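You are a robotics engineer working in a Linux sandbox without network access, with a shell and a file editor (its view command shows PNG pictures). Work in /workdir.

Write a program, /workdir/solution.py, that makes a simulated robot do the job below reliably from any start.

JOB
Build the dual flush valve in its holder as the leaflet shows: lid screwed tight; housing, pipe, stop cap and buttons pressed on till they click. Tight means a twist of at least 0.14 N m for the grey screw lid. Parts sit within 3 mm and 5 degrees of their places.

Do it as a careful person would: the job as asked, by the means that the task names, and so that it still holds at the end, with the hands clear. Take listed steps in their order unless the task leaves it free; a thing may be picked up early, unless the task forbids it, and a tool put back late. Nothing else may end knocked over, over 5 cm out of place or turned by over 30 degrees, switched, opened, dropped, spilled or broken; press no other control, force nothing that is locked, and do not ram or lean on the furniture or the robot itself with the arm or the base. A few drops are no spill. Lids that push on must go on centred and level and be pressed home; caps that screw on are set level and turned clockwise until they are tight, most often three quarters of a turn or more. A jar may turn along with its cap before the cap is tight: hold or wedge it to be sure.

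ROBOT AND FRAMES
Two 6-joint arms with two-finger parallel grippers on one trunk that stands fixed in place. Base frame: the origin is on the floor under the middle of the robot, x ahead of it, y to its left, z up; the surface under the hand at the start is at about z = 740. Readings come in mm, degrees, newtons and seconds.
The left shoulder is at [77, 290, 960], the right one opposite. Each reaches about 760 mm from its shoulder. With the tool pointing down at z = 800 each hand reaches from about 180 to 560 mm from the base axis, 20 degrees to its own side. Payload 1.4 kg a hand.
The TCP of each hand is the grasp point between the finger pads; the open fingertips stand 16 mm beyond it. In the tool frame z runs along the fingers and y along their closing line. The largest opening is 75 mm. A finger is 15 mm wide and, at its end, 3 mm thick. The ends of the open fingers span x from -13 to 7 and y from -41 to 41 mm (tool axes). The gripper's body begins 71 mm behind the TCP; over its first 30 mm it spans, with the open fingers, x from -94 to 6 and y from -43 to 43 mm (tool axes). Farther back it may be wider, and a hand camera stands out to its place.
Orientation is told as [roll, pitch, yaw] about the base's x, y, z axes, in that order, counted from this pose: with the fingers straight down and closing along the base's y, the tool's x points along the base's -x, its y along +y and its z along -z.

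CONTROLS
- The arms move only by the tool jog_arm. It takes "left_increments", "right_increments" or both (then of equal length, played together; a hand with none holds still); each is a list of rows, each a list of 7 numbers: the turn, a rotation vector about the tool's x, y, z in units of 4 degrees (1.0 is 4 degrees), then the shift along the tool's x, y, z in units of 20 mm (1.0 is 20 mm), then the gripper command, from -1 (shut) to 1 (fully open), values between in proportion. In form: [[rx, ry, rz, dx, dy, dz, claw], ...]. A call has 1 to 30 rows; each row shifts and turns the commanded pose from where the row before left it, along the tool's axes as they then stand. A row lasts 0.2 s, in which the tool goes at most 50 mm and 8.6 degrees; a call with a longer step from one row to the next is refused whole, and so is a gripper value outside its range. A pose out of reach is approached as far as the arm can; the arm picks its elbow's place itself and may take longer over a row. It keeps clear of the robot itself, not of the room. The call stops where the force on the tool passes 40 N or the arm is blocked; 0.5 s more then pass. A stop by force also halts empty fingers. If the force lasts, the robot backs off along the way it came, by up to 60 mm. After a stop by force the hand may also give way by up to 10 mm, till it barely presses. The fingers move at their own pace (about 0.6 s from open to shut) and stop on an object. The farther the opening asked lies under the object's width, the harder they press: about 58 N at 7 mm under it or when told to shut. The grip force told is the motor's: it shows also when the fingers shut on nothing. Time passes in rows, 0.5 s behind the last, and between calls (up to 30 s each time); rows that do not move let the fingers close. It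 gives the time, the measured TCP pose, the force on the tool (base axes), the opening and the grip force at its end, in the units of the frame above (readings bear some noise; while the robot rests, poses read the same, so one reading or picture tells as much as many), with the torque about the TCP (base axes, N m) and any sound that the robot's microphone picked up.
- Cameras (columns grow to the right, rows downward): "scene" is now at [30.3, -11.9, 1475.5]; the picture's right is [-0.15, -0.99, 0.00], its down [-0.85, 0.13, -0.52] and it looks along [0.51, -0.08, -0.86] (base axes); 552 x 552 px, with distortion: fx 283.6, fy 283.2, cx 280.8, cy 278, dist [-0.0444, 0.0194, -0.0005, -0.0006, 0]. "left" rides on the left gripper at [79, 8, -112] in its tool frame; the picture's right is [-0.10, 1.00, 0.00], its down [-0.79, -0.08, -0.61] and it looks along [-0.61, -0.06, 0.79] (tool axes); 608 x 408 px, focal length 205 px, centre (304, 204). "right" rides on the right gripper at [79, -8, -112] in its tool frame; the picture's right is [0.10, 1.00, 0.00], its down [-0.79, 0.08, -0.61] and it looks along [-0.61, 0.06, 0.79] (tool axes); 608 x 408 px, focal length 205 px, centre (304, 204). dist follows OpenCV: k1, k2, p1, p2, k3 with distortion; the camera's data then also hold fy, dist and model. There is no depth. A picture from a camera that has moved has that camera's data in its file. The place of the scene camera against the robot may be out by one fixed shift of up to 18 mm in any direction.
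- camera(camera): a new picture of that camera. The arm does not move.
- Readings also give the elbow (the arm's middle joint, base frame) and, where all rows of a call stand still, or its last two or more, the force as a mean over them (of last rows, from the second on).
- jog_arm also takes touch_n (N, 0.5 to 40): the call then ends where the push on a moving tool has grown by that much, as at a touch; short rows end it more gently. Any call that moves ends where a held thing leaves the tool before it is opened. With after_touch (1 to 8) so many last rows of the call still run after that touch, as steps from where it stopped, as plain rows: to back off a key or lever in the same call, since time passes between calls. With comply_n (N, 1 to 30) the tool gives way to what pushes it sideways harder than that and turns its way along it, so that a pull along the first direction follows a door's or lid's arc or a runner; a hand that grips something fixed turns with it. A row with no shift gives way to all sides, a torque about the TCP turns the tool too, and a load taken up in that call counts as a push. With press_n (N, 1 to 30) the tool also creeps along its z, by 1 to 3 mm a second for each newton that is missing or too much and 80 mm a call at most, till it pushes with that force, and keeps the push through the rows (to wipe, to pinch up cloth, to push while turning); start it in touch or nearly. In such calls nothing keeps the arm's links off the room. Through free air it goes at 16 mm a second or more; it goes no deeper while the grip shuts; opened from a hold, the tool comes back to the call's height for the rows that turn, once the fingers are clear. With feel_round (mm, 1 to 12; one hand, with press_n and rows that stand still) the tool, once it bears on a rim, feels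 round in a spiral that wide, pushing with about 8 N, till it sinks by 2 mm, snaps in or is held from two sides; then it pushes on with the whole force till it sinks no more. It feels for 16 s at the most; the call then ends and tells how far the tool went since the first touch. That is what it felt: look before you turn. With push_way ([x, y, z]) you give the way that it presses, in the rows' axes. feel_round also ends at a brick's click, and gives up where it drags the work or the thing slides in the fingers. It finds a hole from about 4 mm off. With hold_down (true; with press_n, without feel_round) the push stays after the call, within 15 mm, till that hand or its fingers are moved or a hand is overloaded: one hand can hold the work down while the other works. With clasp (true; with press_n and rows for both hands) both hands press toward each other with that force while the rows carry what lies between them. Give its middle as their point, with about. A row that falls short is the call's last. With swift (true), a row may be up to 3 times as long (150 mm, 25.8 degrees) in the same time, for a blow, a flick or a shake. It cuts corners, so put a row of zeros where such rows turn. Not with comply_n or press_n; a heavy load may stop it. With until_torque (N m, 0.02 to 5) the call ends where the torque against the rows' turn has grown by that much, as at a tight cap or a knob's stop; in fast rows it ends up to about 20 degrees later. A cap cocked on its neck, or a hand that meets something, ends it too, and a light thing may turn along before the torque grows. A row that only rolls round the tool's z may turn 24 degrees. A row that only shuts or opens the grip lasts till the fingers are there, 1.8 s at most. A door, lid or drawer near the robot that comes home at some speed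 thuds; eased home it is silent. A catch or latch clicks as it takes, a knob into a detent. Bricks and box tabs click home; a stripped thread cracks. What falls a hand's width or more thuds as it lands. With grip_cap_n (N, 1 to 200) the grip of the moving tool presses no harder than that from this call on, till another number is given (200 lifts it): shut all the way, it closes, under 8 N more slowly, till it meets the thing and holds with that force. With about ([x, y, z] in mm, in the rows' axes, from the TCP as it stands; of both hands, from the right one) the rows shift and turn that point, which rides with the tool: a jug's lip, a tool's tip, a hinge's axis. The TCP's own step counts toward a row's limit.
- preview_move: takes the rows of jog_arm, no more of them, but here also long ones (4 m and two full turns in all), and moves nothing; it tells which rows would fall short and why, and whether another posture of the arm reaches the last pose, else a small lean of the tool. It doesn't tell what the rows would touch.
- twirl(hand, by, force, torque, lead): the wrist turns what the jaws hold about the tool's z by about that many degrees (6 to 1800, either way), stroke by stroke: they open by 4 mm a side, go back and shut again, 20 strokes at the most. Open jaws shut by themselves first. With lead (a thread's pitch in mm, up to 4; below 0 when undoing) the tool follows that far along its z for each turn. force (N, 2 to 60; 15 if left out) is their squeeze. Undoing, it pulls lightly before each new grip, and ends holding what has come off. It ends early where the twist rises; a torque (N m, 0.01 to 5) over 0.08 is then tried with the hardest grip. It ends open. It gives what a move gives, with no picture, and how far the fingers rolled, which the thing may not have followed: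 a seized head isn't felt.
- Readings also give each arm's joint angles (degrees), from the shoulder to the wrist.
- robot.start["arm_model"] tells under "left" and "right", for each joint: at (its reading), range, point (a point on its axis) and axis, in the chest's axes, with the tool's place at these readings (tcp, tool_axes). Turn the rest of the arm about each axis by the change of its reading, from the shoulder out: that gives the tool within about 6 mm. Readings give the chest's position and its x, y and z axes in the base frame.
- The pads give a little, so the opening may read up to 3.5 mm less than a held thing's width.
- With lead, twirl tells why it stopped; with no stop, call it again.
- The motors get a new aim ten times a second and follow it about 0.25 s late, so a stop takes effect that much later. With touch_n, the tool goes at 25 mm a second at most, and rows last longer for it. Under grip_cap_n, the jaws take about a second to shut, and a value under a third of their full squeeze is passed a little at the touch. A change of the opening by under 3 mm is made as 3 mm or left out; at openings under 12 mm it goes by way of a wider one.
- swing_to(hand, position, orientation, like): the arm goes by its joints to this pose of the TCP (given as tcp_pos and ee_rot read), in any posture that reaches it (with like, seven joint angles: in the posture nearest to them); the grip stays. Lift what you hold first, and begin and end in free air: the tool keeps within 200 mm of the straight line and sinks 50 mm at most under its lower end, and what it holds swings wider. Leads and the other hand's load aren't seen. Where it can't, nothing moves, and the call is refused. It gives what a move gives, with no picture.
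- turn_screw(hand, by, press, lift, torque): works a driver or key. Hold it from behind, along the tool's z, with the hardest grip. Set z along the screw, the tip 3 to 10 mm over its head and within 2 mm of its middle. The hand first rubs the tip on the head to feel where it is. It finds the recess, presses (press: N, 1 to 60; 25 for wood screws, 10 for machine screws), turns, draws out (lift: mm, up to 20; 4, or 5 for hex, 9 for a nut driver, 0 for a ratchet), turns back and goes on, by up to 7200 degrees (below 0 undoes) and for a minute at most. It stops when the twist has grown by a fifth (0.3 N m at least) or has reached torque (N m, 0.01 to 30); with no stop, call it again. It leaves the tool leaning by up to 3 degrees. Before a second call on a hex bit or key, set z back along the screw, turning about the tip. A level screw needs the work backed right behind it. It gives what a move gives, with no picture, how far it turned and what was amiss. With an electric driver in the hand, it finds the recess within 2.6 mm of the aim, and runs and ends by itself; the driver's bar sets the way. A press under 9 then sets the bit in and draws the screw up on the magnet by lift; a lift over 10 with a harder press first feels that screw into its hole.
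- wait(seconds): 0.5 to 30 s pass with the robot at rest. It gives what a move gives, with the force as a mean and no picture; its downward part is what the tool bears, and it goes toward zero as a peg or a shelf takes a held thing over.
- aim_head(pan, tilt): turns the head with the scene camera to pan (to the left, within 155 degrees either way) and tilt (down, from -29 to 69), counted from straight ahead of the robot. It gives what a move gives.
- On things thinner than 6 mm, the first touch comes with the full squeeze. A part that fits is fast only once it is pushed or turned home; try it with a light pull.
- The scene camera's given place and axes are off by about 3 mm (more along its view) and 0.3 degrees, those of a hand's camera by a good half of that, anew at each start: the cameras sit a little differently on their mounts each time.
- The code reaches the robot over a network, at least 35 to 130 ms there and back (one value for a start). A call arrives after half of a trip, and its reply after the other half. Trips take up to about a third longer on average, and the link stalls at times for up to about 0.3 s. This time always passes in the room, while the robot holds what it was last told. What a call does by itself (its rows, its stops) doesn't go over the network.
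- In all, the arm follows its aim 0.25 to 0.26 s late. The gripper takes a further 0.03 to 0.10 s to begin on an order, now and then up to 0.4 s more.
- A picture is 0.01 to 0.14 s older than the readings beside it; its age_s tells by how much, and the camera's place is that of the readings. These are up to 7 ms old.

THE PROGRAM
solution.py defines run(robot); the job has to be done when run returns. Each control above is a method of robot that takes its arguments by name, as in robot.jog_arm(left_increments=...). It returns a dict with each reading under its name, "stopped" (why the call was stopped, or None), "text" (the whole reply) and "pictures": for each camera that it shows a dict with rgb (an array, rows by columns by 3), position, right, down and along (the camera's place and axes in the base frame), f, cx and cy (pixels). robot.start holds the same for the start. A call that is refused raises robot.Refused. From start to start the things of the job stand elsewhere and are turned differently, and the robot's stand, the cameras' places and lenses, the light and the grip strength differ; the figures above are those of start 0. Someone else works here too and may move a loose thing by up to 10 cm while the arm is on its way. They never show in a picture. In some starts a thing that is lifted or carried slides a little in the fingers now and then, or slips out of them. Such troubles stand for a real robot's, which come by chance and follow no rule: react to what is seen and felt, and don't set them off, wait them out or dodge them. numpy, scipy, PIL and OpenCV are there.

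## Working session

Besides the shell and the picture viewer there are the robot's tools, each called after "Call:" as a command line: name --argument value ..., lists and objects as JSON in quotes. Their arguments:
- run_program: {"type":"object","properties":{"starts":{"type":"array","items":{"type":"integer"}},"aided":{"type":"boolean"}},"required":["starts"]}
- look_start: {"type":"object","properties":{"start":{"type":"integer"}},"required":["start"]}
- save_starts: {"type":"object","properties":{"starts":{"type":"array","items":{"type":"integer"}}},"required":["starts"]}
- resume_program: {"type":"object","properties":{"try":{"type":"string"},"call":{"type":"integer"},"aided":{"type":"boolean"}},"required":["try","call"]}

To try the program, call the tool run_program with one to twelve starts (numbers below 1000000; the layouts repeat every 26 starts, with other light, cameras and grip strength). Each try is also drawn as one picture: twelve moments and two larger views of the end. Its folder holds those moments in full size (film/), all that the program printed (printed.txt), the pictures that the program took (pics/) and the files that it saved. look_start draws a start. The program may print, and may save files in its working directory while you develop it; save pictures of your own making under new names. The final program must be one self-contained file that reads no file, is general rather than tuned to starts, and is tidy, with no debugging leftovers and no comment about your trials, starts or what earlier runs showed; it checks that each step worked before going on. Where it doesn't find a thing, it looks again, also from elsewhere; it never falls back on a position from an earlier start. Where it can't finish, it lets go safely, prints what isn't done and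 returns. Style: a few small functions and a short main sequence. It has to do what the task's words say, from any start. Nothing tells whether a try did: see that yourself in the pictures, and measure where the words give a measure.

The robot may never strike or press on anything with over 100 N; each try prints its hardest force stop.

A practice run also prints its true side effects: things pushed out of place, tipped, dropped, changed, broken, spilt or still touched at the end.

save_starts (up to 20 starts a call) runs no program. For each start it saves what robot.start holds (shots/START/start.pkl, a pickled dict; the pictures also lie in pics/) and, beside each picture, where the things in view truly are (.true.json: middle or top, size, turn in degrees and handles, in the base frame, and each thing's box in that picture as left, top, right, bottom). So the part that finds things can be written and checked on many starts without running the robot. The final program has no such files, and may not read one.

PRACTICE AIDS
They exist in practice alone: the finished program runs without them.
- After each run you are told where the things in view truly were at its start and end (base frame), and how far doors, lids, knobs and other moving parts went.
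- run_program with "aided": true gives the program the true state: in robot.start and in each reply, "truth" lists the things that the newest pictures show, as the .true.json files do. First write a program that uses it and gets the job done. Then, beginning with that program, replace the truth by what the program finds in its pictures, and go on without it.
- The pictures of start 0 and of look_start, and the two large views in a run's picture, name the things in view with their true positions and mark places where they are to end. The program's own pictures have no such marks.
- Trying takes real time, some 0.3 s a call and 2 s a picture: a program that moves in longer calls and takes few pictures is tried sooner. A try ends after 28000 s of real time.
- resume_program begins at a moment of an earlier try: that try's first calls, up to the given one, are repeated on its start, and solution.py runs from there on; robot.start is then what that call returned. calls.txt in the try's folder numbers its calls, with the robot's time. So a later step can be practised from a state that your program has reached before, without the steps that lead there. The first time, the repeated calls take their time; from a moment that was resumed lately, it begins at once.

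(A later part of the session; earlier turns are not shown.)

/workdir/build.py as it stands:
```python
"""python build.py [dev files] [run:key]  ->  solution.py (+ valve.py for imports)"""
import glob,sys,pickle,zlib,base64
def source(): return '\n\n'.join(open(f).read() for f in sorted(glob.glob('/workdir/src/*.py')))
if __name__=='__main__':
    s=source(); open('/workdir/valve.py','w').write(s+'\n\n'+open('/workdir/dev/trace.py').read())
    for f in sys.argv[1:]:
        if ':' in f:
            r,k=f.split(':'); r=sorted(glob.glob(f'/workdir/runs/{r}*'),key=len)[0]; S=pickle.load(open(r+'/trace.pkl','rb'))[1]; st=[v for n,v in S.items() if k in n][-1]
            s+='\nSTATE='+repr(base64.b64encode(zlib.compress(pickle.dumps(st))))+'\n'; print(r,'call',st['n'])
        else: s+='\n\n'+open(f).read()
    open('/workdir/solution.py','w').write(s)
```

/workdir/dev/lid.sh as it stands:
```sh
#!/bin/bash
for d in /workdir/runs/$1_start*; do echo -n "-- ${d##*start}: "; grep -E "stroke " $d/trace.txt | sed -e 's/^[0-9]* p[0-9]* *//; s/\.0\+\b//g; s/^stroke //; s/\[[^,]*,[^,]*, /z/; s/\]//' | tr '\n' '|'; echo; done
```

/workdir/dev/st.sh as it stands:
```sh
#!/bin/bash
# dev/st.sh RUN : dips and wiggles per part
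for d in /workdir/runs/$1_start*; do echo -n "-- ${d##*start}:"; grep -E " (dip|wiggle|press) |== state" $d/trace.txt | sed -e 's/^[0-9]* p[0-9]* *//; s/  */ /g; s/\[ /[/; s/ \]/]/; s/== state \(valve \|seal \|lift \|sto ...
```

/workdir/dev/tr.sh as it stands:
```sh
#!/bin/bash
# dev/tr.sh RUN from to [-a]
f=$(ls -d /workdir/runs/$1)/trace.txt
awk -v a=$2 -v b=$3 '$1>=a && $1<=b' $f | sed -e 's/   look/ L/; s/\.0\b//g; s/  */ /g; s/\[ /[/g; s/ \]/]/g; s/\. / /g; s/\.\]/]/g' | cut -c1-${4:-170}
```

Call:
run_program --starts '[3,5,8,15,9,10,11,12]' --aided true

```text
start 3: the program ran to its end; ended at 1318 s after 630 calls; force stops 0; side effects: none; picture: runs/028_start3/film.png
truly, at the start (base frame, mm): valve seat middle [437.0, 166.0, 798.0], turned 148.0 degrees; red seal washer middle [576.0, -192.0, 758.0], turned -113.0 degrees; grey lift tube middle [412.0, -194.0, 788.0], turned 174.0 degrees; blue float middle [259.0, -167.0, 755.0], turned -62.0 degrees; steel ring weight middle [272.0, -243.0, 744.0], turned 45.0 degrees; green float middle [413.0, -132.0, 754.0], turned 13.0 degrees; white valve housing middle [448.0, 420.0, 768.0], turned 24.0 degrees; black overflow pipe middle [533.0, -297.0, 808.0], turned -113.0 degrees; yellow stop cap middle [336.0, -141.0, 747.0], turned 116.0 degrees; grey screw lid middle [578.0, 158.0, 751.0], turned -165.0 degrees; large flush button middle [609.0, 300.0, 748.0], turned 132.0 degrees; small flush button middle [285.0, 76.0, 748.0], turned -140.0 degrees; peg board middle [554.0, -246.0, 757.0], turned -113.0 degrees
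truly, at the end (base frame, mm): valve seat middle [447.0, -3.0, 806.0], turned -91.0 degrees; grey lift tube middle [447.0, 0.0, 830.0], turned 157.0 degrees; green float middle [447.0, 48.0, 820.0], turned -108.0 degrees; white valve housing middle [447.0, 0.0, 828.0], turned 88.0 degrees; black overflow pipe middle [446.0, -47.0, 831.0], turned -38.0 degrees; yellow stop cap middle [447.0, 48.0, 862.0], turned -5.0 degrees; grey screw lid middle [447.0, 0.0, 886.0], turned -92.0 degrees; large flush button middle [447.0, 11.0, 898.0], turned -93.0 degrees; small flush button middle [446.0, -15.0, 898.0], turned -91.0 degrees
630 The valve is built.
1666 s 155 pics 228 cpu

start 5: the program ran to its end; ended at 1302 s after 622 calls; force stops 0; side effects: none; picture: runs/028_start5/film.png
truly, at the start (base frame, mm): valve seat middle [627.0, 8.0, 798.0], turned 43.0 degrees; red seal washer middle [498.0, -369.0, 758.0], turned -92.0 degrees; grey lift tube middle [424.0, -288.0, 788.0], turned 143.0 degrees; blue float middle [553.0, -283.0, 755.0], turned 105.0 degrees; steel ring weight middle [642.0, -316.0, 744.0], turned -114.0 degrees; green float middle [711.0, -458.0, 754.0], turned -179.0 degrees; white valve housing middle [524.0, 211.0, 768.0], turned -13.0 degrees; black overflow pipe middle [493.0, -482.0, 808.0], turned -92.0 degrees; yellow stop cap middle [425.0, -452.0, 747.0], turned -141.0 degrees; grey screw lid middle [483.0, 16.0, 751.0], turned 104.0 degrees; large flush button middle [339.0, -7.0, 748.0], turned -8.0 degrees; small flush button middle [325.0, 61.0, 748.0], turned -145.0 degrees; peg board middle [495.0, -427.0, 757.0], turned -92.0 degrees
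truly, at the end (base frame, mm): valve seat middle [497.0, -153.0, 806.0], turned -91.0 degrees; red seal washer middle [497.0, -150.0, 780.0], turned -65.0 degrees; grey lift tube middle [497.0, -150.0, 830.0], turned 24.0 degrees; blue float middle [497.0, -150.0, 825.0], turned -176.0 degrees; green float middle [498.0, -102.0, 820.0], turned 134.0 degrees; white valve housing middle [497.0, -150.0, 828.0], turned 179.0 degrees; black overflow pipe middle [496.0, -197.0, 831.0], turned -3.0 degrees; yellow stop cap middle [498.0, -102.0, 862.0], turned 18.0 degrees; grey screw lid middle [497.0, -150.0, 886.0], turned -92.0 degrees; large flush button middle [498.0, -140.0, 898.0], turned -91.0 degrees; small flush button middle [497.0, -165.0, 898.0], turned -95.0 degrees; peg board middle [495.0, -427.0, 757.0], turned -92.0 degrees
255 Trying again: the housing is not where it was.
622 The valve is built.
1671 s 160 pics 232 cpu

start 8: the program ran to its end; ended at 1474 s after 715 calls; force stops 0; side effects: none; picture: runs/028_start8/film.png
truly, at the start (base frame, mm): valve seat middle [397.0, -248.0, 798.0], turned -134.0 degrees; red seal washer middle [581.0, -407.0, 758.0], turned -97.0 degrees; grey lift tube middle [635.0, -230.0, 788.0], turned 51.0 degrees; blue float middle [587.0, -18.0, 755.0], turned 56.0 degrees; steel ring weight middle [493.0, -441.0, 744.0], turned 16.0 degrees; green float middle [404.0, -390.0, 754.0], turned -90.0 degrees; white valve housing middle [716.0, -9.0, 768.0], turned -54.0 degrees; black overflow pipe middle [567.0, -519.0, 808.0], turned -97.0 degrees; yellow stop cap middle [641.0, -333.0, 747.0], turned -54.0 degrees; grey screw lid middle [562.0, 178.0, 751.0], turned -65.0 degrees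; large flush button middle [315.0, 20.0, 748.0], turned -72.0 degrees; small flush button middle [483.0, -41.0, 748.0], turned -80.0 degrees; peg board middle [573.0, -465.0, 757.0], turned -97.0 degrees
truly, at the end (base frame, mm): valve seat middle [497.0, -203.0, 806.0], turned -91.0 degrees; grey lift tube middle [498.0, -200.0, 830.0], turned 4.0 degrees; green float middle [499.0, -152.0, 820.0], turned 103.0 degrees; white valve housing middle [497.0, -200.0, 828.0], turned 179.0 degrees; black overflow pipe middle [497.0, -247.0, 831.0], turned 4.0 degrees; yellow stop cap middle [498.0, -152.0, 862.0], turned 32.0 degrees; grey screw lid middle [497.0, -200.0, 886.0], turned -94.0 degrees; large flush button middle [498.0, -190.0, 898.0], turned -92.0 degrees; small flush button middle [496.0, -215.0, 898.0], turned -95.0 degrees; peg board middle [577.0, -467.0, 757.0], turned -95.0 degrees
715 The valve is built.
1885 s 157 pics 170 cpu

start 15: the program ran to its end; ended at 1466 s after 720 calls; force stops 0; side effects: none; picture: runs/028_start15/film.png
truly, at the start (base frame, mm): valve seat middle [559.0, -239.0, 798.0], turned 24.0 degrees; red seal washer middle [364.0, -303.0, 758.0], turned -135.0 degrees; grey lift tube middle [326.0, -491.0, 788.0], turned 52.0 degrees; blue float middle [429.0, -355.0, 755.0], turned 131.0 degrees; steel ring weight middle [312.0, -36.0, 744.0], turned -104.0 degrees; green float middle [242.0, -121.0, 754.0], turned -58.0 degrees; white valve housing middle [476.0, 41.0, 768.0], turned 136.0 degrees; black overflow pipe middle [284.0, -383.0, 808.0], turned -135.0 degrees; yellow stop cap middle [316.0, -216.0, 747.0], turned 53.0 degrees; grey screw lid middle [673.0, 219.0, 751.0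], turned -104.0 degrees; large flush button middle [722.0, -110.0, 748.0], turned 100.0 degrees; small flush button middle [544.0, -89.0, 748.0], turned -33.0 degrees; peg board middle [323.0, -344.0, 757.0], turned -135.0 degrees; valve leaflet middle [659.0, -397.0, 873.0], turned -135.0 degrees
truly, at the end (base frame, mm): valve seat middle [420.0, -142.0, 806.0], turned -136.0 degrees; red seal washer middle [422.0, -140.0, 780.0], turned -28.0 degrees; grey lift tube middle [422.0, -140.0, 830.0], turned 81.0 degrees; green float middle [457.0, -107.0, 820.0], turned 0.0 degrees; white valve housing middle [422.0, -140.0, 828.0], turned -135.0 degrees; black overflow pipe middle [388.0, -172.0, 831.0], turned -104.0 degrees; yellow stop cap middle [457.0, -107.0, 862.0], turned 86.0 degrees; grey screw lid middle [422.0, -140.0, 886.0], turned -135.0 degrees; large flush button middle [430.0, -132.0, 898.0], turned -134.0 degrees; small flush button middle [411.0, -151.0, 898.0], turned -134.0 degrees; peg board middle [326.0, -345.0, 757.0], turned -134.0 degrees; valve carton middle [355.0, -779.0, 790.0], turned -141.0 degrees
113 Trying again: the seal washer does not sit right.
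135 Trying again: the seal washer does not sit right.
252 Trying again: stopped in row 7 (right hand): the held thing left the tool; the commanded pose is now the measured one.
720 The valve is built.
1789 s 165 pics 188 cpu

start 9: the program ran to its end; ended at 965 s after 419 calls; force stops 1, the hardest at 42 N; side effects: none; picture: runs/028_start9/film.png
truly, at the start (base frame, mm): valve seat middle [470.0, 61.0, 798.0], turned 96.0 degrees; red seal washer middle [475.0, -246.0, 758.0], turned -103.0 degrees; grey lift tube middle [558.0, -291.0, 788.0], turned 32.0 degrees; blue float middle [319.0, -143.0, 755.0], turned 156.0 degrees; steel ring weight middle [372.0, 59.0, 744.0], turned 80.0 degrees; green float middle [346.0, -294.0, 754.0], turned 113.0 degrees; white valve housing middle [349.0, 182.0, 768.0], turned -138.0 degrees; black overflow pipe middle [449.0, -356.0, 808.0], turned -103.0 degrees; yellow stop cap middle [300.0, -405.0, 747.0], turned -31.0 degrees; grey screw lid middle [554.0, -147.0, 751.0], turned 87.0 degrees; large flush button middle [558.0, 71.0, 748.0], turned -77.0 degrees; small flush button middle [463.0, 318.0, 748.0], turned 57.0 degrees; peg board middle [462.0, -303.0, 757.0], turned -103.0 degrees; valve leaflet middle [728.0, -52.0, 873.0], turned -84.0 degrees
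truly, at the end (base frame, mm): valve seat middle [536.0, -53.0, 770.0], turned -32.0 degrees; grey lift tube middle [548.0, -28.0, 768.0], turned -39.0 degrees; steel ring weight middle [596.0, 39.0, 745.0], turned -38.0 degrees; green float middle [503.0, -9.0, 763.0], turned -33.0 degrees; white valve housing middle [545.0, -32.0, 769.0], turned 148.0 degrees; black overflow pipe middle [449.0, -356.0, 808.0], turned -103.0 degrees; yellow stop cap middle [465.0, -45.0, 755.0], turned -99.0 degrees; grey screw lid middle [554.0, -150.0, 751.0], turned 85.0 degrees; large flush button middle [558.0, 71.0, 748.0], turned -77.0 degrees; small flush button middle [463.0, 318.0, 748.0], turned 57.0 degrees; peg board middle [462.0, -303.0, 757.0], turned -103.0 degrees
304 Trying again: stopped in row 19 (right hand): the force on the tool passed its limit at 42 N (the readings are from after the stop); the commanded pose is now the measured one.
310 Trying again: the stop cap has turned in the fingers.
359 Trying again: the stop cap is not seen at its place.
415 Stopped: the stop cap was not found.
419 Not done: stop cap, overflow pipe, screw lid, small button, large button
1201 s 126 pics 180 cpu

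start 10: the program ran to its end; ended at 1446 s after 708 calls; force stops 0; side effects: none; picture: runs/028_start10/film.png
truly, at the start (base frame, mm): valve seat middle [619.0, 201.0, 798.0], turned -142.0 degrees; red seal washer middle [607.0, -99.0, 758.0], turned -62.0 degrees; grey lift tube middle [478.0, -229.0, 788.0], turned 58.0 degrees; blue float middle [370.0, -15.0, 755.0], turned -88.0 degrees; steel ring weight middle [360.0, 124.0, 744.0], turned 177.0 degrees; green float middle [370.0, -325.0, 754.0], turned -79.0 degrees; white valve housing middle [359.0, 287.0, 768.0], turned -179.0 degrees; black overflow pipe middle [659.0, -199.0, 808.0], turned -62.0 degrees; yellow stop cap middle [374.0, 59.0, 747.0], turned 140.0 degrees; grey screw lid middle [642.0, 49.0, 751.0], turned 60.0 degrees; large flush button middle [512.0, 174.0, 748.0], turned -150.0 degrees; small flush button middle [507.0, 390.0, 748.0], turned -3.0 degrees
truly, at the end (base frame, mm): valve seat middle [497.0, -3.0, 806.0], turned -91.0 degrees; red seal washer middle [498.0, 0.0, 780.0], turned 40.0 degrees; grey lift tube middle [497.0, 0.0, 830.0], turned 72.0 degrees; green float middle [498.0, 48.0, 820.0], turned -113.0 degrees; white valve housing middle [497.0, 0.0, 828.0], turned -91.0 degrees; black overflow pipe middle [497.0, -47.0, 831.0], turned 12.0 degrees; yellow stop cap middle [498.0, 48.0, 862.0], turned -40.0 degrees; grey screw lid middle [497.0, 0.0, 886.0], turned -90.0 degrees; large flush button middle [497.0, 10.0, 898.0], turned -88.0 degrees; small flush button middle [497.0, -15.0, 898.0], turned -90.0 degrees
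75 Trying again: the valve seat does not sit right.
135 Trying again: the seal washer does not sit right.
153 Trying again: stopped in row 2 (right hand): the held thing left the tool; the commanded pose is now the measured one.
167 Trying again: the fingers missed the seal washer.
320 Trying again: stopped in row 15 (right hand): the arm was blocked; the commanded pose is now the measured one.
708 The valve is built.
1854 s 159 pics 180 cpu

start 11: the program ran to its end; ended at 1372 s after 639 calls; force stops 0; side effects: none; picture: runs/028_start11/film.png
truly, at the start (base frame, mm): valve seat middle [592.0, -54.0, 798.0], turned 171.0 degrees; red seal washer middle [475.0, -210.0, 758.0], turned -94.0 degrees; grey lift tube middle [635.0, 27.0, 788.0], turned -83.0 degrees; blue float middle [240.0, -243.0, 755.0], turned -36.0 degrees; steel ring weight middle [378.0, -91.0, 744.0], turned -147.0 degrees; green float middle [359.0, -443.0, 754.0], turned -151.0 degrees; white valve housing middle [547.0, 122.0, 768.0], turned 8.0 degrees; black overflow pipe middle [467.0, -323.0, 808.0], turned -94.0 degrees; yellow stop cap middle [374.0, -217.0, 747.0], turned 23.0 degrees; grey screw lid middle [286.0, -37.0, 751.0], turned 73.0 degrees; large flush button middle [423.0, 76.0, 748.0], turned -63.0 degrees; small flush button middle [604.0, 246.0, 748.0], turned 155.0 degrees; peg board middle [471.0, -268.0, 757.0], turned -94.0 degrees
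truly, at the end (base frame, mm): valve seat middle [447.0, -53.0, 806.0], turned -91.0 degrees; green float middle [448.0, -2.0, 820.0], turned -61.0 degrees; white valve housing middle [447.0, -50.0, 828.0], turned 88.0 degrees; black overflow pipe middle [447.0, -97.0, 831.0], turned -21.0 degrees; yellow stop cap middle [448.0, -2.0, 862.0], turned 36.0 degrees; grey screw lid middle [447.0, -50.0, 886.0], turned -90.0 degrees; large flush button middle [447.0, -40.0, 898.0], turned -89.0 degrees; small flush button middle [447.0, -65.0, 898.0], turned -90.0 degrees; peg board middle [470.0, -268.0, 757.0], turned -95.0 degrees
319 Trying again: the green float is not seen at its place.
639 The valve is built.
1700 s 153 pics 194 cpu

start 12: the program ran to its end; ended at 1341 s after 667 calls; force stops 0; side effects: none; picture: runs/028_start12/film.png
truly, at the start (base frame, mm): valve seat middle [363.0, -202.0, 798.0], turned -171.0 degrees; red seal washer middle [557.0, -309.0, 758.0], turned -100.0 degrees; grey lift tube middle [689.0, -275.0, 788.0], turned -4.0 degrees; blue float middle [639.0, -123.0, 755.0], turned -57.0 degrees; steel ring weight middle [419.0, -470.0, 744.0], turned -54.0 degrees; green float middle [400.0, -277.0, 754.0], turned -123.0 degrees; white valve housing middle [580.0, 64.0, 768.0], turned 8.0 degrees; black overflow pipe middle [537.0, -420.0, 808.0], turned -100.0 degrees; yellow stop cap middle [312.0, -319.0, 747.0], turned -62.0 degrees; grey screw lid middle [383.0, -86.0, 751.0], turned 128.0 degrees; large flush button middle [401.0, 62.0, 748.0], turned 133.0 degrees; small flush button middle [344.0, 82.0, 748.0], turned -165.0 degrees; peg board middle [547.0, -366.0, 757.0], turned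 -100.0 degrees
truly, at the end (base frame, mm): valve seat middle [497.0, -153.0, 806.0], turned -89.0 degrees; red seal washer middle [496.0, -150.0, 780.0], turned -157.0 degrees; grey lift tube middle [497.0, -150.0, 830.0], turned 25.0 degrees; blue float middle [497.0, -150.0, 825.0], turned -80.0 degrees; steel ring weight middle [497.0, -150.0, 845.0], turned -122.0 degrees; green float middle [496.0, -102.0, 820.0], turned -34.0 degrees; white valve housing middle [497.0, -150.0, 828.0], turned -178.0 degrees; black overflow pipe middle [498.0, -197.0, 831.0], turned -24.0 degrees; yellow stop cap middle [495.0, -102.0, 862.0], turned 119.0 degrees; grey screw lid middle [497.0, -150.0, 886.0], turned -88.0 degrees; large flush button middle [496.0, -139.0, 898.0], turned -87.0 degrees; small flush button middle [497.0, -165.0, 898.0], turned -88.0 degrees
643 Trying again: the large button does not click.
667 The valve is built.
1776 s 161 pics 186 cpu
```

```bash
cd /workdir && python build.py >/dev/null; dev/tr.sh 028_start9 270 362 170; dev/lid.sh 028; dev/st.sh 028
```

```text
270 p82 L green float None base 0.85 gap 39 off [-0 -0 -0] err [-0.4 1.8 -0.9] true [446, -53, 820] 0 -156.00
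272 p83 L green float 0.79 base 0.87 gap 39 off [-0 -0.2 -1] err [-0.3 1.5 -1.8] true [446, -53, 820] 0 -156.00
272 p83 == state stop cap
272 p83 plan stop cap right tilt 7 [0 0 9.8] False
274 p84 L stop cap 1.01 base 0.82 gap 34 err [0.9 0 -0.5] true [300, -405, 747] 0 -31.00
278 p85 L stop cap 0.97 base 0.81 gap 34 err [1 0.1 -0.5] true [300, -405, 747] 0 -31.00
281 p86 L stop cap 0.91 base 0.85 gap 34 err [1.1 0.2 -0.5] true [300, -405, 747] 0 -31.00
284 p87 L stop cap 0.77 base 0.79 gap 15 err [1.9 -0 -0.2] true [302, -406, 786] 1 -31.00
286 p88 L stop cap 0.78 base 0.88 gap 15 off [-2.1 4 33.9] err [0.4 2 -2.6] true [443, -49, 898] 1 45.00
289 p88 settle [0.8 -0 16.7] x3
290 p89 L stop cap 0.71 base 0.91 gap 15 off [1.2 -0.9 16.3] err [-0.4 2 -2.1] true [447, -54, 880] 1 45.00
292 p89 settle [0.3 0.6 12.6] x2
293 p90 L stop cap 0.89 base 0.89 gap 15 off [0.3 0.6 12.6] err [-0.3 1.4 -1.8] true [446, -52, 876] 1 45.00
294 p90 dip [-0.9 0.1 5.2]
295 p90 slide [-0 0.1 -0.4]
296 p91 L stop cap 0.64 base 0.91 gap 15 JUMP 6.66 off [-0.6 -4.1 4.7] err [-0.4 1.3 1.2] true [446, -53, 864] 0 45.00
297 p91 slide [2.4 -5.7 11.6]
298 p91 wiggle [3.3 0.4 9.2]
300 p91 press [4.4 0.2 9.8] False
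302 p91 press [4.2 0.9 10.2] False
303 p91 said ['stops so far: 1, the hardest at 42 N', 'stopped in row 19 (right hand): the force on the tool passed its limit at 42 N (the readings are from after the sto
304 p91 said ['stops so far: 1, the hardest at 42 N']
304 p91 TROUBLE in press stopped in row 19 (right hand): the force on the tool passed its limit at 42 N (the readings are from after the stop); the commanded pose is now 
304 p91 PRINT Trying again: stopped in row 19 (right hand): the force on the tool passed its limit at 42 N (the readings are from after the stop); the commanded pose is n
305 p91 said ['stops so far: 1, the hardest at 42 N']
306 p91 said ['stops so far: 1, the hardest at 42 N']
307 p91 said ['stops so far: 1, the hardest at 42 N']
307 p91 slide [1.8 -0 45.6]
308 p91 said ['stops so far: 1, the hardest at 42 N']
309 p91 said ['stops so far: 1, the hardest at 42 N']
310 p92 L stop cap 0.76 base None gap 15 JUMP 4.47 err [0.8 2.8 0.7] true [384, -569, 778] 11 -109.00
310 p92 PRINT Trying again: the stop cap has turned in the fingers.
311 p92 said ['stops so far: 1, the hardest at 42 N']
312 p92 said ['stops so far: 1, the hardest at 42 N']
313 p92 said ['stops so far: 1, the hardest at 42 N']
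314 p92 said ['stops so far: 1, the hardest at 42 N']
315 p92 said ['stops so far: 1, the hardest at 42 N']
316 p93 L stop cap 0.75 base 0.74 gap 15 err [-2.7 -1.5 1.6] true [310, 0, 780] 4 13.00
317 p93 said ['stops so far: 1, the hardest at 42 N']
318 p93 said ['stops so far: 1, the hardest at 42 N']
319 p93 said ['stops so far: 1, the hardest at 42 N']
320 p93 said ['stops so far: 1, the hardest at 42 N']
321 p93 said ['stops so far: 1, the hardest at 42 N']
321 p93 plan stop cap right tilt 7 [0 0 9.8] False
322 p93 said ['stops so far: 1, the hardest at 42 N']
323 p94 L stop cap 0.84 base None gap 32 err [-1.7 0.9 -0.5] true [313, -1, 747] 0 12.00
324 p94 said ['stops so far: 1, the hardest at 42 N']
325 p94 said ['stops so far: 1, the hardest at 42 N']
326 p95 L stop cap 0.87 base None gap 32 err [-1.9 0.8 -0.5] true [313, -1, 747] 0 12.00
327 p95 said ['stops so far: 1, the hardest at 42 N']
328 p95 said ['stops so far: 1, the hardest at 42 N']
329 p96 L stop cap 0.82 base None gap 32 err [-1.9 0.9 -0.5] true [313, -1, 747] 0 12.00
330 p96 said ['stops so far: 1, the hardest at 42 N']
331 p96 said ['stops so far: 1, the hardest at 42 N']
332 p97 L stop cap 0.91 base None gap 15 err [-1.4 0.6 -0.7] true [311, -2, 783] 0 12.00
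333 p97 said ['stops so far: 1, the hardest at 42 N']
334 p98 L stop cap 0.70 base 0.84 gap 15 off [-6.2 0.5 27.8] err [-0.7 1.3 -1.4] true [442, -52, 891] 0 149.00
335 p98 said ['stops so far: 1, the hardest at 42 N']
335 p98 settle [-0.3 0.8 14.5] x1
336 p99 L stop cap 0.75 base 0.85 gap 15 off [-0.6 0.7 14.8] err [-1.1 0.5 -1.5] true [448, -51, 878] 0 147.00
337 p99 said ['stops so far: 1, the hardest at 42 N']
338 p99 said ['stops so far: 1, the hardest at 42 N']
339 p99 said ['stops so far: 1, the hardest at 42 N']
340 p99 said ['stops so far: 1, the hardest at 42 N']
341 p99 said ['stops so far: 1, the hardest at 42 N']
342 p99 said ['stops so far: 1, the hardest at 42 N']
342 p99 settle [0.7 0.3 11.5] x6
343 p100 L stop cap 0.69 base 0.86 gap 15 off [0.5 0.5 11.8] err [-1 1.3 -1.5] true [449, -52, 875] 0 147.00
344 p100 said ['stops so far: 1, the hardest at 42 N']
344 p100 dip [-0.7 0.1 7.5]
345 p100 said ['stops so far: 1, the hardest at 42 N']
345 p100 slide [-0.2 0.2 0.4]
346 p101 L stop cap 1.05 base 0.91 gap 15 JUMP 6.74 off [-0 6.5 2.6] err [-0.6 2.9 -0.4] true [448, -52, 863] 0 146.00
347 p101 said ['stops so far: 1, the hardest at 42 N']
348 p101 said ['stops so far: 1, the hardest at 42 N']
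349 p101 said ['stops so far: 1, the hardest at 42 N']
350 p101 said ['stops so far: 1, the hardest at 42 N']
351 p101 said ['stops so far: 1, the hardest at 42 N']
352 p101 said ['stops so far: 1, the hardest at 42 N']
353 p101 said ['stops so far: 1, the hardest at 42 N']
354 p101 said ['stops so far: 1, the hardest at 42 N']
355 p101 said ['stops so far: 1, the hardest at 42 N']
356 p101 said ['stops so far: 1, the hardest at 42 N']
357 p102 L stop cap 0.04 base None gap 25 off [-0 -0 0] err [-17.5 -6.2 106.7] true [465, -45, 755] 145 -99.00
358 p102 said ['stops so far: 1, the hardest at 42 N']
359 p103 L stop cap 0.11 base None gap 25 off [-0 -0 0] err [-17.5 -6.2 106.7] true [465, -45, 755] 145 -99.00
359 p103 PRINT Trying again: the stop cap is not seen at its place.
360 p103 said ['stops so far: 1, the hardest at 42 N']
361 p103 said ['stops so far: 1, the hardest at 42 N']
362 p103 said ['stops so far: 1, the hardest at 42 N']
-- 10: plan_stroke left 75 51|17 17 14 11 9 /27 -162 z891|13 12 12 13 13 /27 124 z890|18 16 13 12 10 /27 51 z890|12 16 14 12 12 /27 -22 z889|15 17 17 13 11 /27 -94 z889|12 14 13 13 8 /27 -167 z888|12 10 17 14 9 /27 120 z887|15 12 13 12 9 /27 46 z887|11 13 15 12 14 /27 -27 z886|11 17 21 36 /27 -83 z886|36 /27 -90 z886|42 /27 -90 z886|
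-- 11: plan_stroke right 90 7.50|7 10 12 7 8 12 /22 -180 z891|10 12 8 9 14 8 /22 91 z890|8 10 9 6 6 9 /22 1 z889|10 9 8 9 8 8 /22 -88 z889|12 7 11 9 7 9 /22 -178 z888|9 10 9 11 11 11 /22 94 z887|7 8 8 10 14 7 /22 4 z886|5 8 7 7 15 33 /22 -84 z886|46 /22 -91 z886|57 /22 -90 z886|
-- 12: plan_stroke right 60 15|8 13 10 11 /25 -149 z891|6 5 8 12 /25 151 z891|10 10 11 11 /25 91 z890|13 12 11 11 /25 31 z890|9 8 7 11 /25 -29 z889|9 9 6 10 /25 -89 z889|13 6 11 4 /25 -149 z888|8 10 8 10 /25 151 z888|11 11 7 14 /25 91 z887|10 10 11 11 /25 31 z887|8 11 5 11 /25 -29 z886|11 9 20 35 /25 -87 z886|39 /25 -91 z886|56 /25 -91 z886|
-- 15: plan_stroke right 105 0|6 11 8 11 10 9 11 /25 123 z891|13 10 5 9 11 15 11 /25 19 z890|13 8 10 8 11 11 9 /25 -85 z889|10 13 12 14 11 11 12 /25 172 z888|15 7 9 11 10 9 9 /25 68 z887|8 8 9 10 11 9 11 /25 -37 z887|11 8 6 12 16 32 /25 -124 z886|39 /25 -135 z886|38 /25 -135 z886|
-- 3: plan_stroke right 75 30|8 11 12 10 11 /25 -165 z891|10 7 9 11 10 /25 120 z890|9 15 11 14 14 /25 46 z890|3 11 9 10 12 /25 -28 z889|8 11 10 13 10 /25 -102 z889|9 9 11 12 13 /25 -176 z888|8 10 9 15 11 /25 110 z887|9 11 9 13 12 /25 35 z887|12 7 9 11 16 /25 -39 z886|10 14 30 /25 -82 z886|47 /25 -93 z886|56 /25 -92 z886|
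-- 5: plan_stroke right 105 7.50|8 11 9 7 8 12 7 /23 164 z891|10 9 9 12 9 9 9 /23 60 z890|4 6 12 5 8 7 6 /23 -44 z889|10 12 9 7 11 6 9 /23 -148 z888|10 8 8 10 6 4 8 /23 107 z887|8 9 11 9 7 11 8 /23 3 z886|9 6 6 6 17 31 /23 -84 z886|42 /23 -93 z886|38 /23 -93 z886|
-- 8: plan_stroke right 75 7.50|11 9 9 9 9 /22 -166 z891|8 9 9 12 9 /22 119 z890|6 7 8 10 11 /22 46 z890|10 9 7 6 13 /22 -28 z889|9 8 7 8 7 /22 -102 z889|10 9 11 11 5 /22 -177 z888|6 7 13 10 10 /22 109 z887|9 6 10 7 9 /22 36 z887|6 9 6 10 7 /22 -38 z886|9 12 23 /22 -81 z886|29 /22 -94 z886|45 /22 -94 z886|
-- 9: 
-- 10:| seat d12 w9.6 p w9.7 p | washer | tube d41 p | blue d64.5 w-0.5 p | ring d29.5 | housing d8 d7.9 w0.8 TROUBLE in press stopped in row 15 (right hand): the arm was blocked; the commanded pose is now the measured one | green d52.1 p | cap d5 P | pipe d13.3 d10.2 P | lid d8 p | small d4.2 P | large d3.2 P 

-- 11:| seat d10.7 p | washer | tube d40.4 p | blue d61.6 w-0.8 p | ring d30.9 | housing d2.2 P | green d53 p | cap d6.3 p P | pipe d12.7 P | lid d5.6 p | small d6.3 P | large d7.3 P 

-- 12:| seat d11 p | washer | tube d37.1 p | blue d61.2 p | ring d36.2 w9.1 | housing d2.5 P | green d55 w9.1 | cap d4.9 P | pipe d10.7 P | lid d5.4 p | small d1.6 P | large d5 d4.7 w3.6 p p p p p P 

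-- 15:| seat d11 p | washer | tube d38.4 p | blue d57.2 p | ring d29.5 | housing d1.8 p P | green d56.4 w-1 p | cap d2.7 P | pipe d16.9 d9.5 P | lid d6 p | small d2 P | large d2 P 

-- 3:| seat d14.3 p | washer | tube d43.3 p | blue d57.9 w-0.6 p | ring d30.8 | housing d1.8 P | green d52 p | cap d5.7 P | pipe d12.6 P | lid d10.5 p | small d7.8 P | large d2.6 P 

-- 5:| seat d9.6 w-0.4 p | washer | tube d37 w-0.2 p | blue d61.3 p | ring d32.4 | housing d1.5 P | green d56.1 w0 p | cap d6.4 P | pipe d11.2 P | lid d8 p | small d6.6 d6.7 w1.7 p P | large d4 P 

-- 8:| seat d10.8 p | washer | tube d39.6 p | blue d62.4 p | ring d34.6 | housing d7.5 d7.3 w1.7 P | green d54 w-1 p | cap d6.1 P | pipe d6 P | lid d7 p | small d4.2 P | large d6.9 P 

-- 9:| seat d14.5 w-0.8 p | washer | tube d39.8 p | blue d61.6 p | ring d35.5 | housing d2.1 P | green d56.6 p | cap d5.2 w9.2 p p TROUBLE in press stopped in row 19 (right hand): the force on the tool passed its limit at 42 N (the readings are from after the stop); the commanded pose is now the measured one d7.5 
```

```bash
cd /workdir && ls && wc -l src/*.py && cat src/j_handling.py
```

```text
build.py
dev
lay.py
mont.py
pics
runs
shots
solution.py
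src
start0
v
valve.py
  272 src/a_geometry.py
   69 src/b_parts.py
  110 src/c_kinematics.py
  118 src/d_filter.py
  183 src/e_arm.py
  188 src/f_vision.py
  216 src/g_world.py
  175 src/h_paths.py
  150 src/i_plans.py
  300 src/j_handling.py
  118 src/k_job.py
 1899 total
# ---------------------------------------------------------------- picking up and setting down

def watch(world, arm, body):
    """Looks, and makes sure that the part is about where it is believed to be."""
    if body.arm and abs(arm.gap - arm.load_gap) > 4:
        raise Trouble(f'the {body.part.name} has slipped from the fingers')
    score = world.look(arm, doubts={body: SLID if body.arm else PUSHED})[body]
    if score is not None and score < (0.3 if body.arm else SEEN):
        if not body.arm:
            body.forget()
        raise Trouble(f'the {body.part.name} is not where it was')


def offset(world, body):
    """Where the part's foot is from its place."""
    return body.T[:3, 3] - world.home(body.part)[:3, 3]


def is_in(world, body):
    """Whether the part has entered its last tight fit."""
    part = body.part
    deep = offset(world, body)[2] < max(part.snug - 3.3, part.release[0] + 1.9)
    return body.clicked or deep and world.is_over_home(body, body.T, 4.5 if part.base is LID else 9)


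def headroom(world, body):
    """How far the part has to be lifted to come free."""
    return max(36, body.part.entry + 16 - offset(world, body)[2]) if world.is_over_home(body, body.T) else 36


def reach_for(world, body, grasp):
    """Comes down on the part from above, correcting the aim by the hand's camera."""
    arm = grasp.arm

    def aim():
        before = body.T
        watch(world, arm, body)
        moved = twist(inv(before @ grasp.T) @ body.T @ grasp.T)
        if length(moved[:3]) > 15 or length(moved[3:]) > 25:
            raise Trouble(f'the {body.part.name} lies differently')
        return body.T @ grasp.T

    arm.opening = min(grasp.width + 16, WIDEST)
    travel(world, arm, arm.joints_for(lifted(body.T @ grasp.T, grasp.rise)))
    body.loosen([0.1, 0.1, 2, 1.5, 1.5, 0.1])
    T = aim()
    arm.follow(arm.joints_for(lifted(T, np.linspace(grasp.rise, 34, int(grasp.rise / 12)))), rest=0)
    arm.settle(lifted(T, 18), PAD, (2.5, 3))
    arm.settle(aim(), PAD, (1.5, 1))
    T = aim()
    if not arm.is_at(T, PAD, (3, 2)):
        arm.settle(T, PAD, (1.5, 1))


def grip(world, body, grasp):
    arm = grasp.arm
    reach_for(world, body, grasp)
    arm.fingers(0, body.part.squeeze)
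    if not (-12 if body.part is WASHER else -5) < arm.gap - grasp.width < 2.5:
        arm.fingers(grasp.width + 16)
        arm.resume()
        body.forget()
        raise Trouble(f'the fingers missed the {body.part.name}')
    body.last_rest = body.T
    body.hand_to(arm)
    arm.load, arm.load_gap = body, arm.gap
    body.loosen([2, 1, 3, 0.25, 3, 0.25])
    pads = at(*apply(grasp.T, PAD), heading(grasp.T[:3, 1]) - 90)
    world.kalman.expect(body.own() @ Frame(pads, 0), inv(grasp.T) @ pads, [0.6, 99, 99, 99, 0.4, 99])


def lift(world, body):
    body.arm.slide(at(z=headroom(world, body)) @ body.arm.tool, rest=2)
    body.loosen([0.7, 1, 0.7, 0.1, 0.1, 0.7])
    watch(world, body.arm, body)


def carry(world, body, T):
    travel(world, body.arm, body.arm.joints_for(T @ inv(body.local)))
    body.loosen([0.5, 1, 0.5, 0.1, 0.1, 1.2])


def let_go(arm, opening):
    """Opens the fingers. The robot may change the commanded pose as they open, so it is set anew."""
    arm.load.hand_to(None)
    arm.load = None
    arm.fingers(opening)
    arm.resume()


def set_down(world, body, rest):
    arm, held = body.arm, body.local
    carry(world, body, at(z=36) @ rest)
    world.look(arm, doubts={body: SLID})
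    if length(twist(inv(held) @ body.local)[:2]) > 12:
        raise Trouble(f'the {body.part.name} has turned in the fingers')
    tip = apply(body.local, body.shape.middle)
    arm.settle(at(z=6) @ rest @ inv(body.local), tip, (3, 2))
    arm.land(at(z=-2.5) @ rest @ inv(body.local), tip)
    let_go(arm, arm.gap + 14)
    body.put(at(*(body.centre - apply(rest, body.shape.middle))[:2]) @ rest, [0.3, 0.3, 3, 2, 2, 0.4])
    arm.slide(lifted(arm.tool, 36), rest=2)


def fetch(world, body):
    """Picks the part up, setting it down and taking it anew until it is held in a way that can bring it home."""
    for _ in range(5):
        grasp, rest = plan(world, body)
        grip(world, body, grasp)
        if is_in(world, body):
            return
        lift(world, body)
        if rest is None:
            return
        set_down(world, body, rest)
    raise Trouble(f'the {body.part.name} could not be turned the right way')


def put_aside(world, body):
    """Sets a held part down on the table, upright or else as it lay."""
    arm, ways = body.arm, [resting(body.part, 0)] + ([body.last_rest] if tilt_of(body.last_rest) > 75 else [])
    rests = np.vstack([free_rests(world, body, T) for T in ways])
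    costs = strain(arm, at(z=2) @ rests @ inv(body.local), arm.gap + 14, 36, Room(world)) + tilt_of(rests) / 30
    if np.isinf(costs.min(initial=np.inf)):
        raise Trouble(f'there is no room to set the {body.part.name} down')
    set_down(world, body, rests[costs.argmin()])


def back_off(world):
    """Lifts the hands clear of the work and sets down what they still hold. A part that is in its fit stays there."""
    for arm in world.arms:
        body = arm.load
        arm.fingers(*((0, body.part.squeeze) if body else (max(arm.opening, arm.gap + 10),)))
        lost = body and abs(arm.gap - arm.load_gap) > 4
        if lost or body and is_in(world, body):
            let_go(arm, arm.load_gap + 10)
        if lost:
            body.forget()
        if arm.tool[2, 3] < TABLE + 200:
            arm.slide(at(z=headroom(world, body)) @ arm.tool if arm.load else lifted(arm.tool, 36), rest=2)
        if arm.load:
            put_aside(world, body)


# ---------------------------------------------------------------- fitting a part

HOVER = 2.5
SEARCH = [(0, 0), (0, 0), (0.8, 0), (-0.8, 0), (0, 0.7), (0, -0.7), (1.6, 0), (-1.6, 0)]  # aims across the fingers


def press(arm, T, tip, force):
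    """Pushes straight down at T, with the force rising and falling again."""
    q, push = arm.joints_for(T), arm.thrust(-force * UP, tip)
    rising = np.r_[np.linspace(0, 1, int(force / 2.5) + 2), 1, 1][:, None]
    falling = np.linspace(0.7, 0, len(rising) // 3 + 1)[:, None]
    arm.follow([q] * len(rising), push=rising * push)
    arm.send(q + arm.sag + falling * (arm.aim - q - arm.sag), rest=1)


def wiggle(arm, T, tip, force, sway):
    """Pushes down at T while pushing sideways, round and round, and twisting to and fro."""
    count = np.arange(26)
    swell = np.interp(count, [0, 18, 23, 25], [0.2, 1, 1, 0])
    forces = stack(sway * swell * np.cos(count), sway * swell * np.sin(count), -force * np.minimum(count / 3, 1))
    path = turned(T, 3 * swell * np.sin(0.7 * count), apply(T, tip))
    arm.follow(arm.joints_for(path), push=arm.thrust(forces, tip))


def nearest_yaw(world, body):
    """Of the ways in which the part may be turned at its place, the nearest to how it is turned now."""
    yaws = home_yaws(body.part)
    return yaws[np.argmax((world.home(body.part) @ at(yaw=yaws))[:, :3, 0] @ body.T[:3, 0])]


def sits(world, body):
    """Whether the part has clicked, or else is seen at its place: the lid on its thread, the washer flat on its boss."""
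    part, (x, y, z) = body.part, offset(world, body)
    if part.clicks or not is_in(world, body):
        return body.clicked
    if part is WASHER:
        return z + 22 * RAD * tilt_of(inv(world.home(part)) @ body.T) < 2
    return np.hypot(x, y) < 3 and z < 2.7 + part.release[0]


class Fitting:
    """Brings a held part to its place, turned in the way that suits the arm best."""

    def __init__(self, world, body):
        self.world, self.body, self.part, self.arm = world, body, body.part, body.arm
        self.choose(np.array([nearest_yaw(world, body)]) if is_in(world, body) else home_yaws(self.part))

    def choose(self, yaws):
        tools = self.world.home(self.part) @ at(yaw=yaws) @ inv(self.body.local)
        costs, heights = mounting(self.world, self.arm, self.part, tools, self.arm.gap)
        if np.isinf(costs.min()):
            raise Trouble(f'the {self.part.name} is badly held')
        self.yaw, self.release = yaws[costs.argmin()], heights[costs.argmin()]

    def place(self, z):
        return at(z=z) @ self.world.home(self.part) @ at(yaw=self.yaw)

    def over(self, z, aside=np.zeros(3)):
        """The tool's pose with the part this high over its place, and the part's foot in the tool's frame."""
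        return at(*aside) @ self.place(z) @ inv(self.body.local), self.body.local[:3, 3]

    def watch(self):
        held = self.body.local
        watch(self.world, self.arm, self.body)
        if length(twist(inv(held) @ self.body.local)[:2]) > 6:
            self.choose(np.array([self.yaw]))

    def approach(self):
        """Carries the part to just over its last tight fit."""
        part, arm = self.part, self.arm
        carry(self.world, self.body, self.place(part.entry + 22))
        if part is not SEAT:
            self.world.bodies[part.base].loosen([0.3, 0.3, 3 if part.base is LID else 0.7, 0.2, 0.2, 0.1])
        self.watch()
        if part.entry > part.snug:
            arm.settle(*self.over(part.entry + 6), (2, 3))
            self.watch()
            arm.slide(self.over(part.snug + 16)[0], 5)
        arm.settle(*self.over(part.snug + 7), (2, 2))
        self.watch()

    def hover(self, aside):
        """Comes to rest just over the fit, at a spot from which the shoulder alone lowers the part into it."""
        way = self.arm.rates(self.body.local[:3, 3])[:, 1]
        way = way / way[2]
        for slack in (0.4, 0.5, 0.6):
            self.arm.settle(*self.over(self.part.snug, aside + HOVER * way), (0.3, 1.2), way)
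            self.watch()
            if self.arm.is_at(*self.over(self.part.snug, aside + HOVER * way), (slack, 2), way):
                break

    def has_entered(self):
        """A part that seems to have stopped well over the rim rests on it, and is farther from the camera."""
        world, body = self.world, self.body
        world.look(self.arm, doubts={body: SLID})
        high, sight = offset(world, body)[2] - self.part.snug, unit(body.centre - self.arm.camera().T[:3, 3])
        if 2 < high < 7 and sight[2] < -0.5 and not body.clicked:
            body.move(at(*sight * (high - 0.5) / -sight[2]) @ body.T, [0, 0, 0, 0.3, 0, 0.3])
        return is_in(world, body)

    def enter(self):
        """Aims by the camera and lowers the part into its fit; where it catches, tries spots round about."""
        arm, snug = self.arm, self.part.snug
        for attempt, (x, y) in enumerate(SEARCH):
            self.hover(arm.pads[:3, :2] @ (x, y))
            arm.dip(self.body.local[:3, 3], offset(self.world, self.body)[2] - snug + 6.5)
            arm.slide(self.over(snug - 9)[0], 3)
            if self.has_entered():
                return
            if attempt % 2:
                wiggle(arm, *self.over(snug - 3), 2, 1.5)
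                if self.has_entered():
                    return
        raise Trouble(f'the {self.part.name} does not go on')

    def drive(self):
        """Slides the part on as far as the fingers can go with it, presses it home and lets go."""
        arm, z = self.arm, self.release
        arm.slide(self.over(z - 1)[0], 4)
        if offset(self.world, self.body)[2] > z + (4 if self.part.clicks else 2.5):
            wiggle(arm, *self.over(z), 3, 2)
        if self.part.clicks:
            for force in (26, 32, 36):
                if not self.body.clicked:
                    press(arm, *self.over(0), force)
        elif z == self.part.release[0]:
            press(arm, *self.over(z), 5)
        let_go(arm, arm.gap + 10)

    def leave(self):
        """Backs off, and looks at the part from near and from farther away."""
        world, body, arm = self.world, self.body, self.arm
        body.put(self.place(self.release * (self.part is LID)), [2.5, 2.5, 2, 0.7, 0.7, 2])
        near = world.look(arm, doubts={body: STUCK})[body]
        arm.slide(at(z=self.part.entry + 22 - self.release) @ arm.tool, rest=2)
        far = world.look(arm, doubts={body: STUCK})[body]
        if not body.clicked and max((score for score in (near, far) if score is not None), default=1) < SEEN:
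            body.forget()
            raise Trouble(f'the {self.part.name} is not seen at its place')


class WasherFitting(Fitting):
    """The washer is not round in the grip. Laid off centre on its boss it tips, and then a finger pushes it on."""

    def enter(self):
        self.arm.settle(*self.over(self.release, 3 * self.arm.pads[:3, 1]), (0.7, 0.8))

    def drive(self):
        arm = self.arm
        T, tip = self.over(0, -1.5 * arm.pads[:3, 1])
        T = at(z=self.place(1.6)[2, 3] - apply(T, FINGERTIP)[:, 2].min()) @ T
        let_go(arm, 62)
        arm.settle(T, tip, (0.7, 0.5))
        arm.fingers(43, 2)
        arm.fingers(56)
        arm.resume()
```

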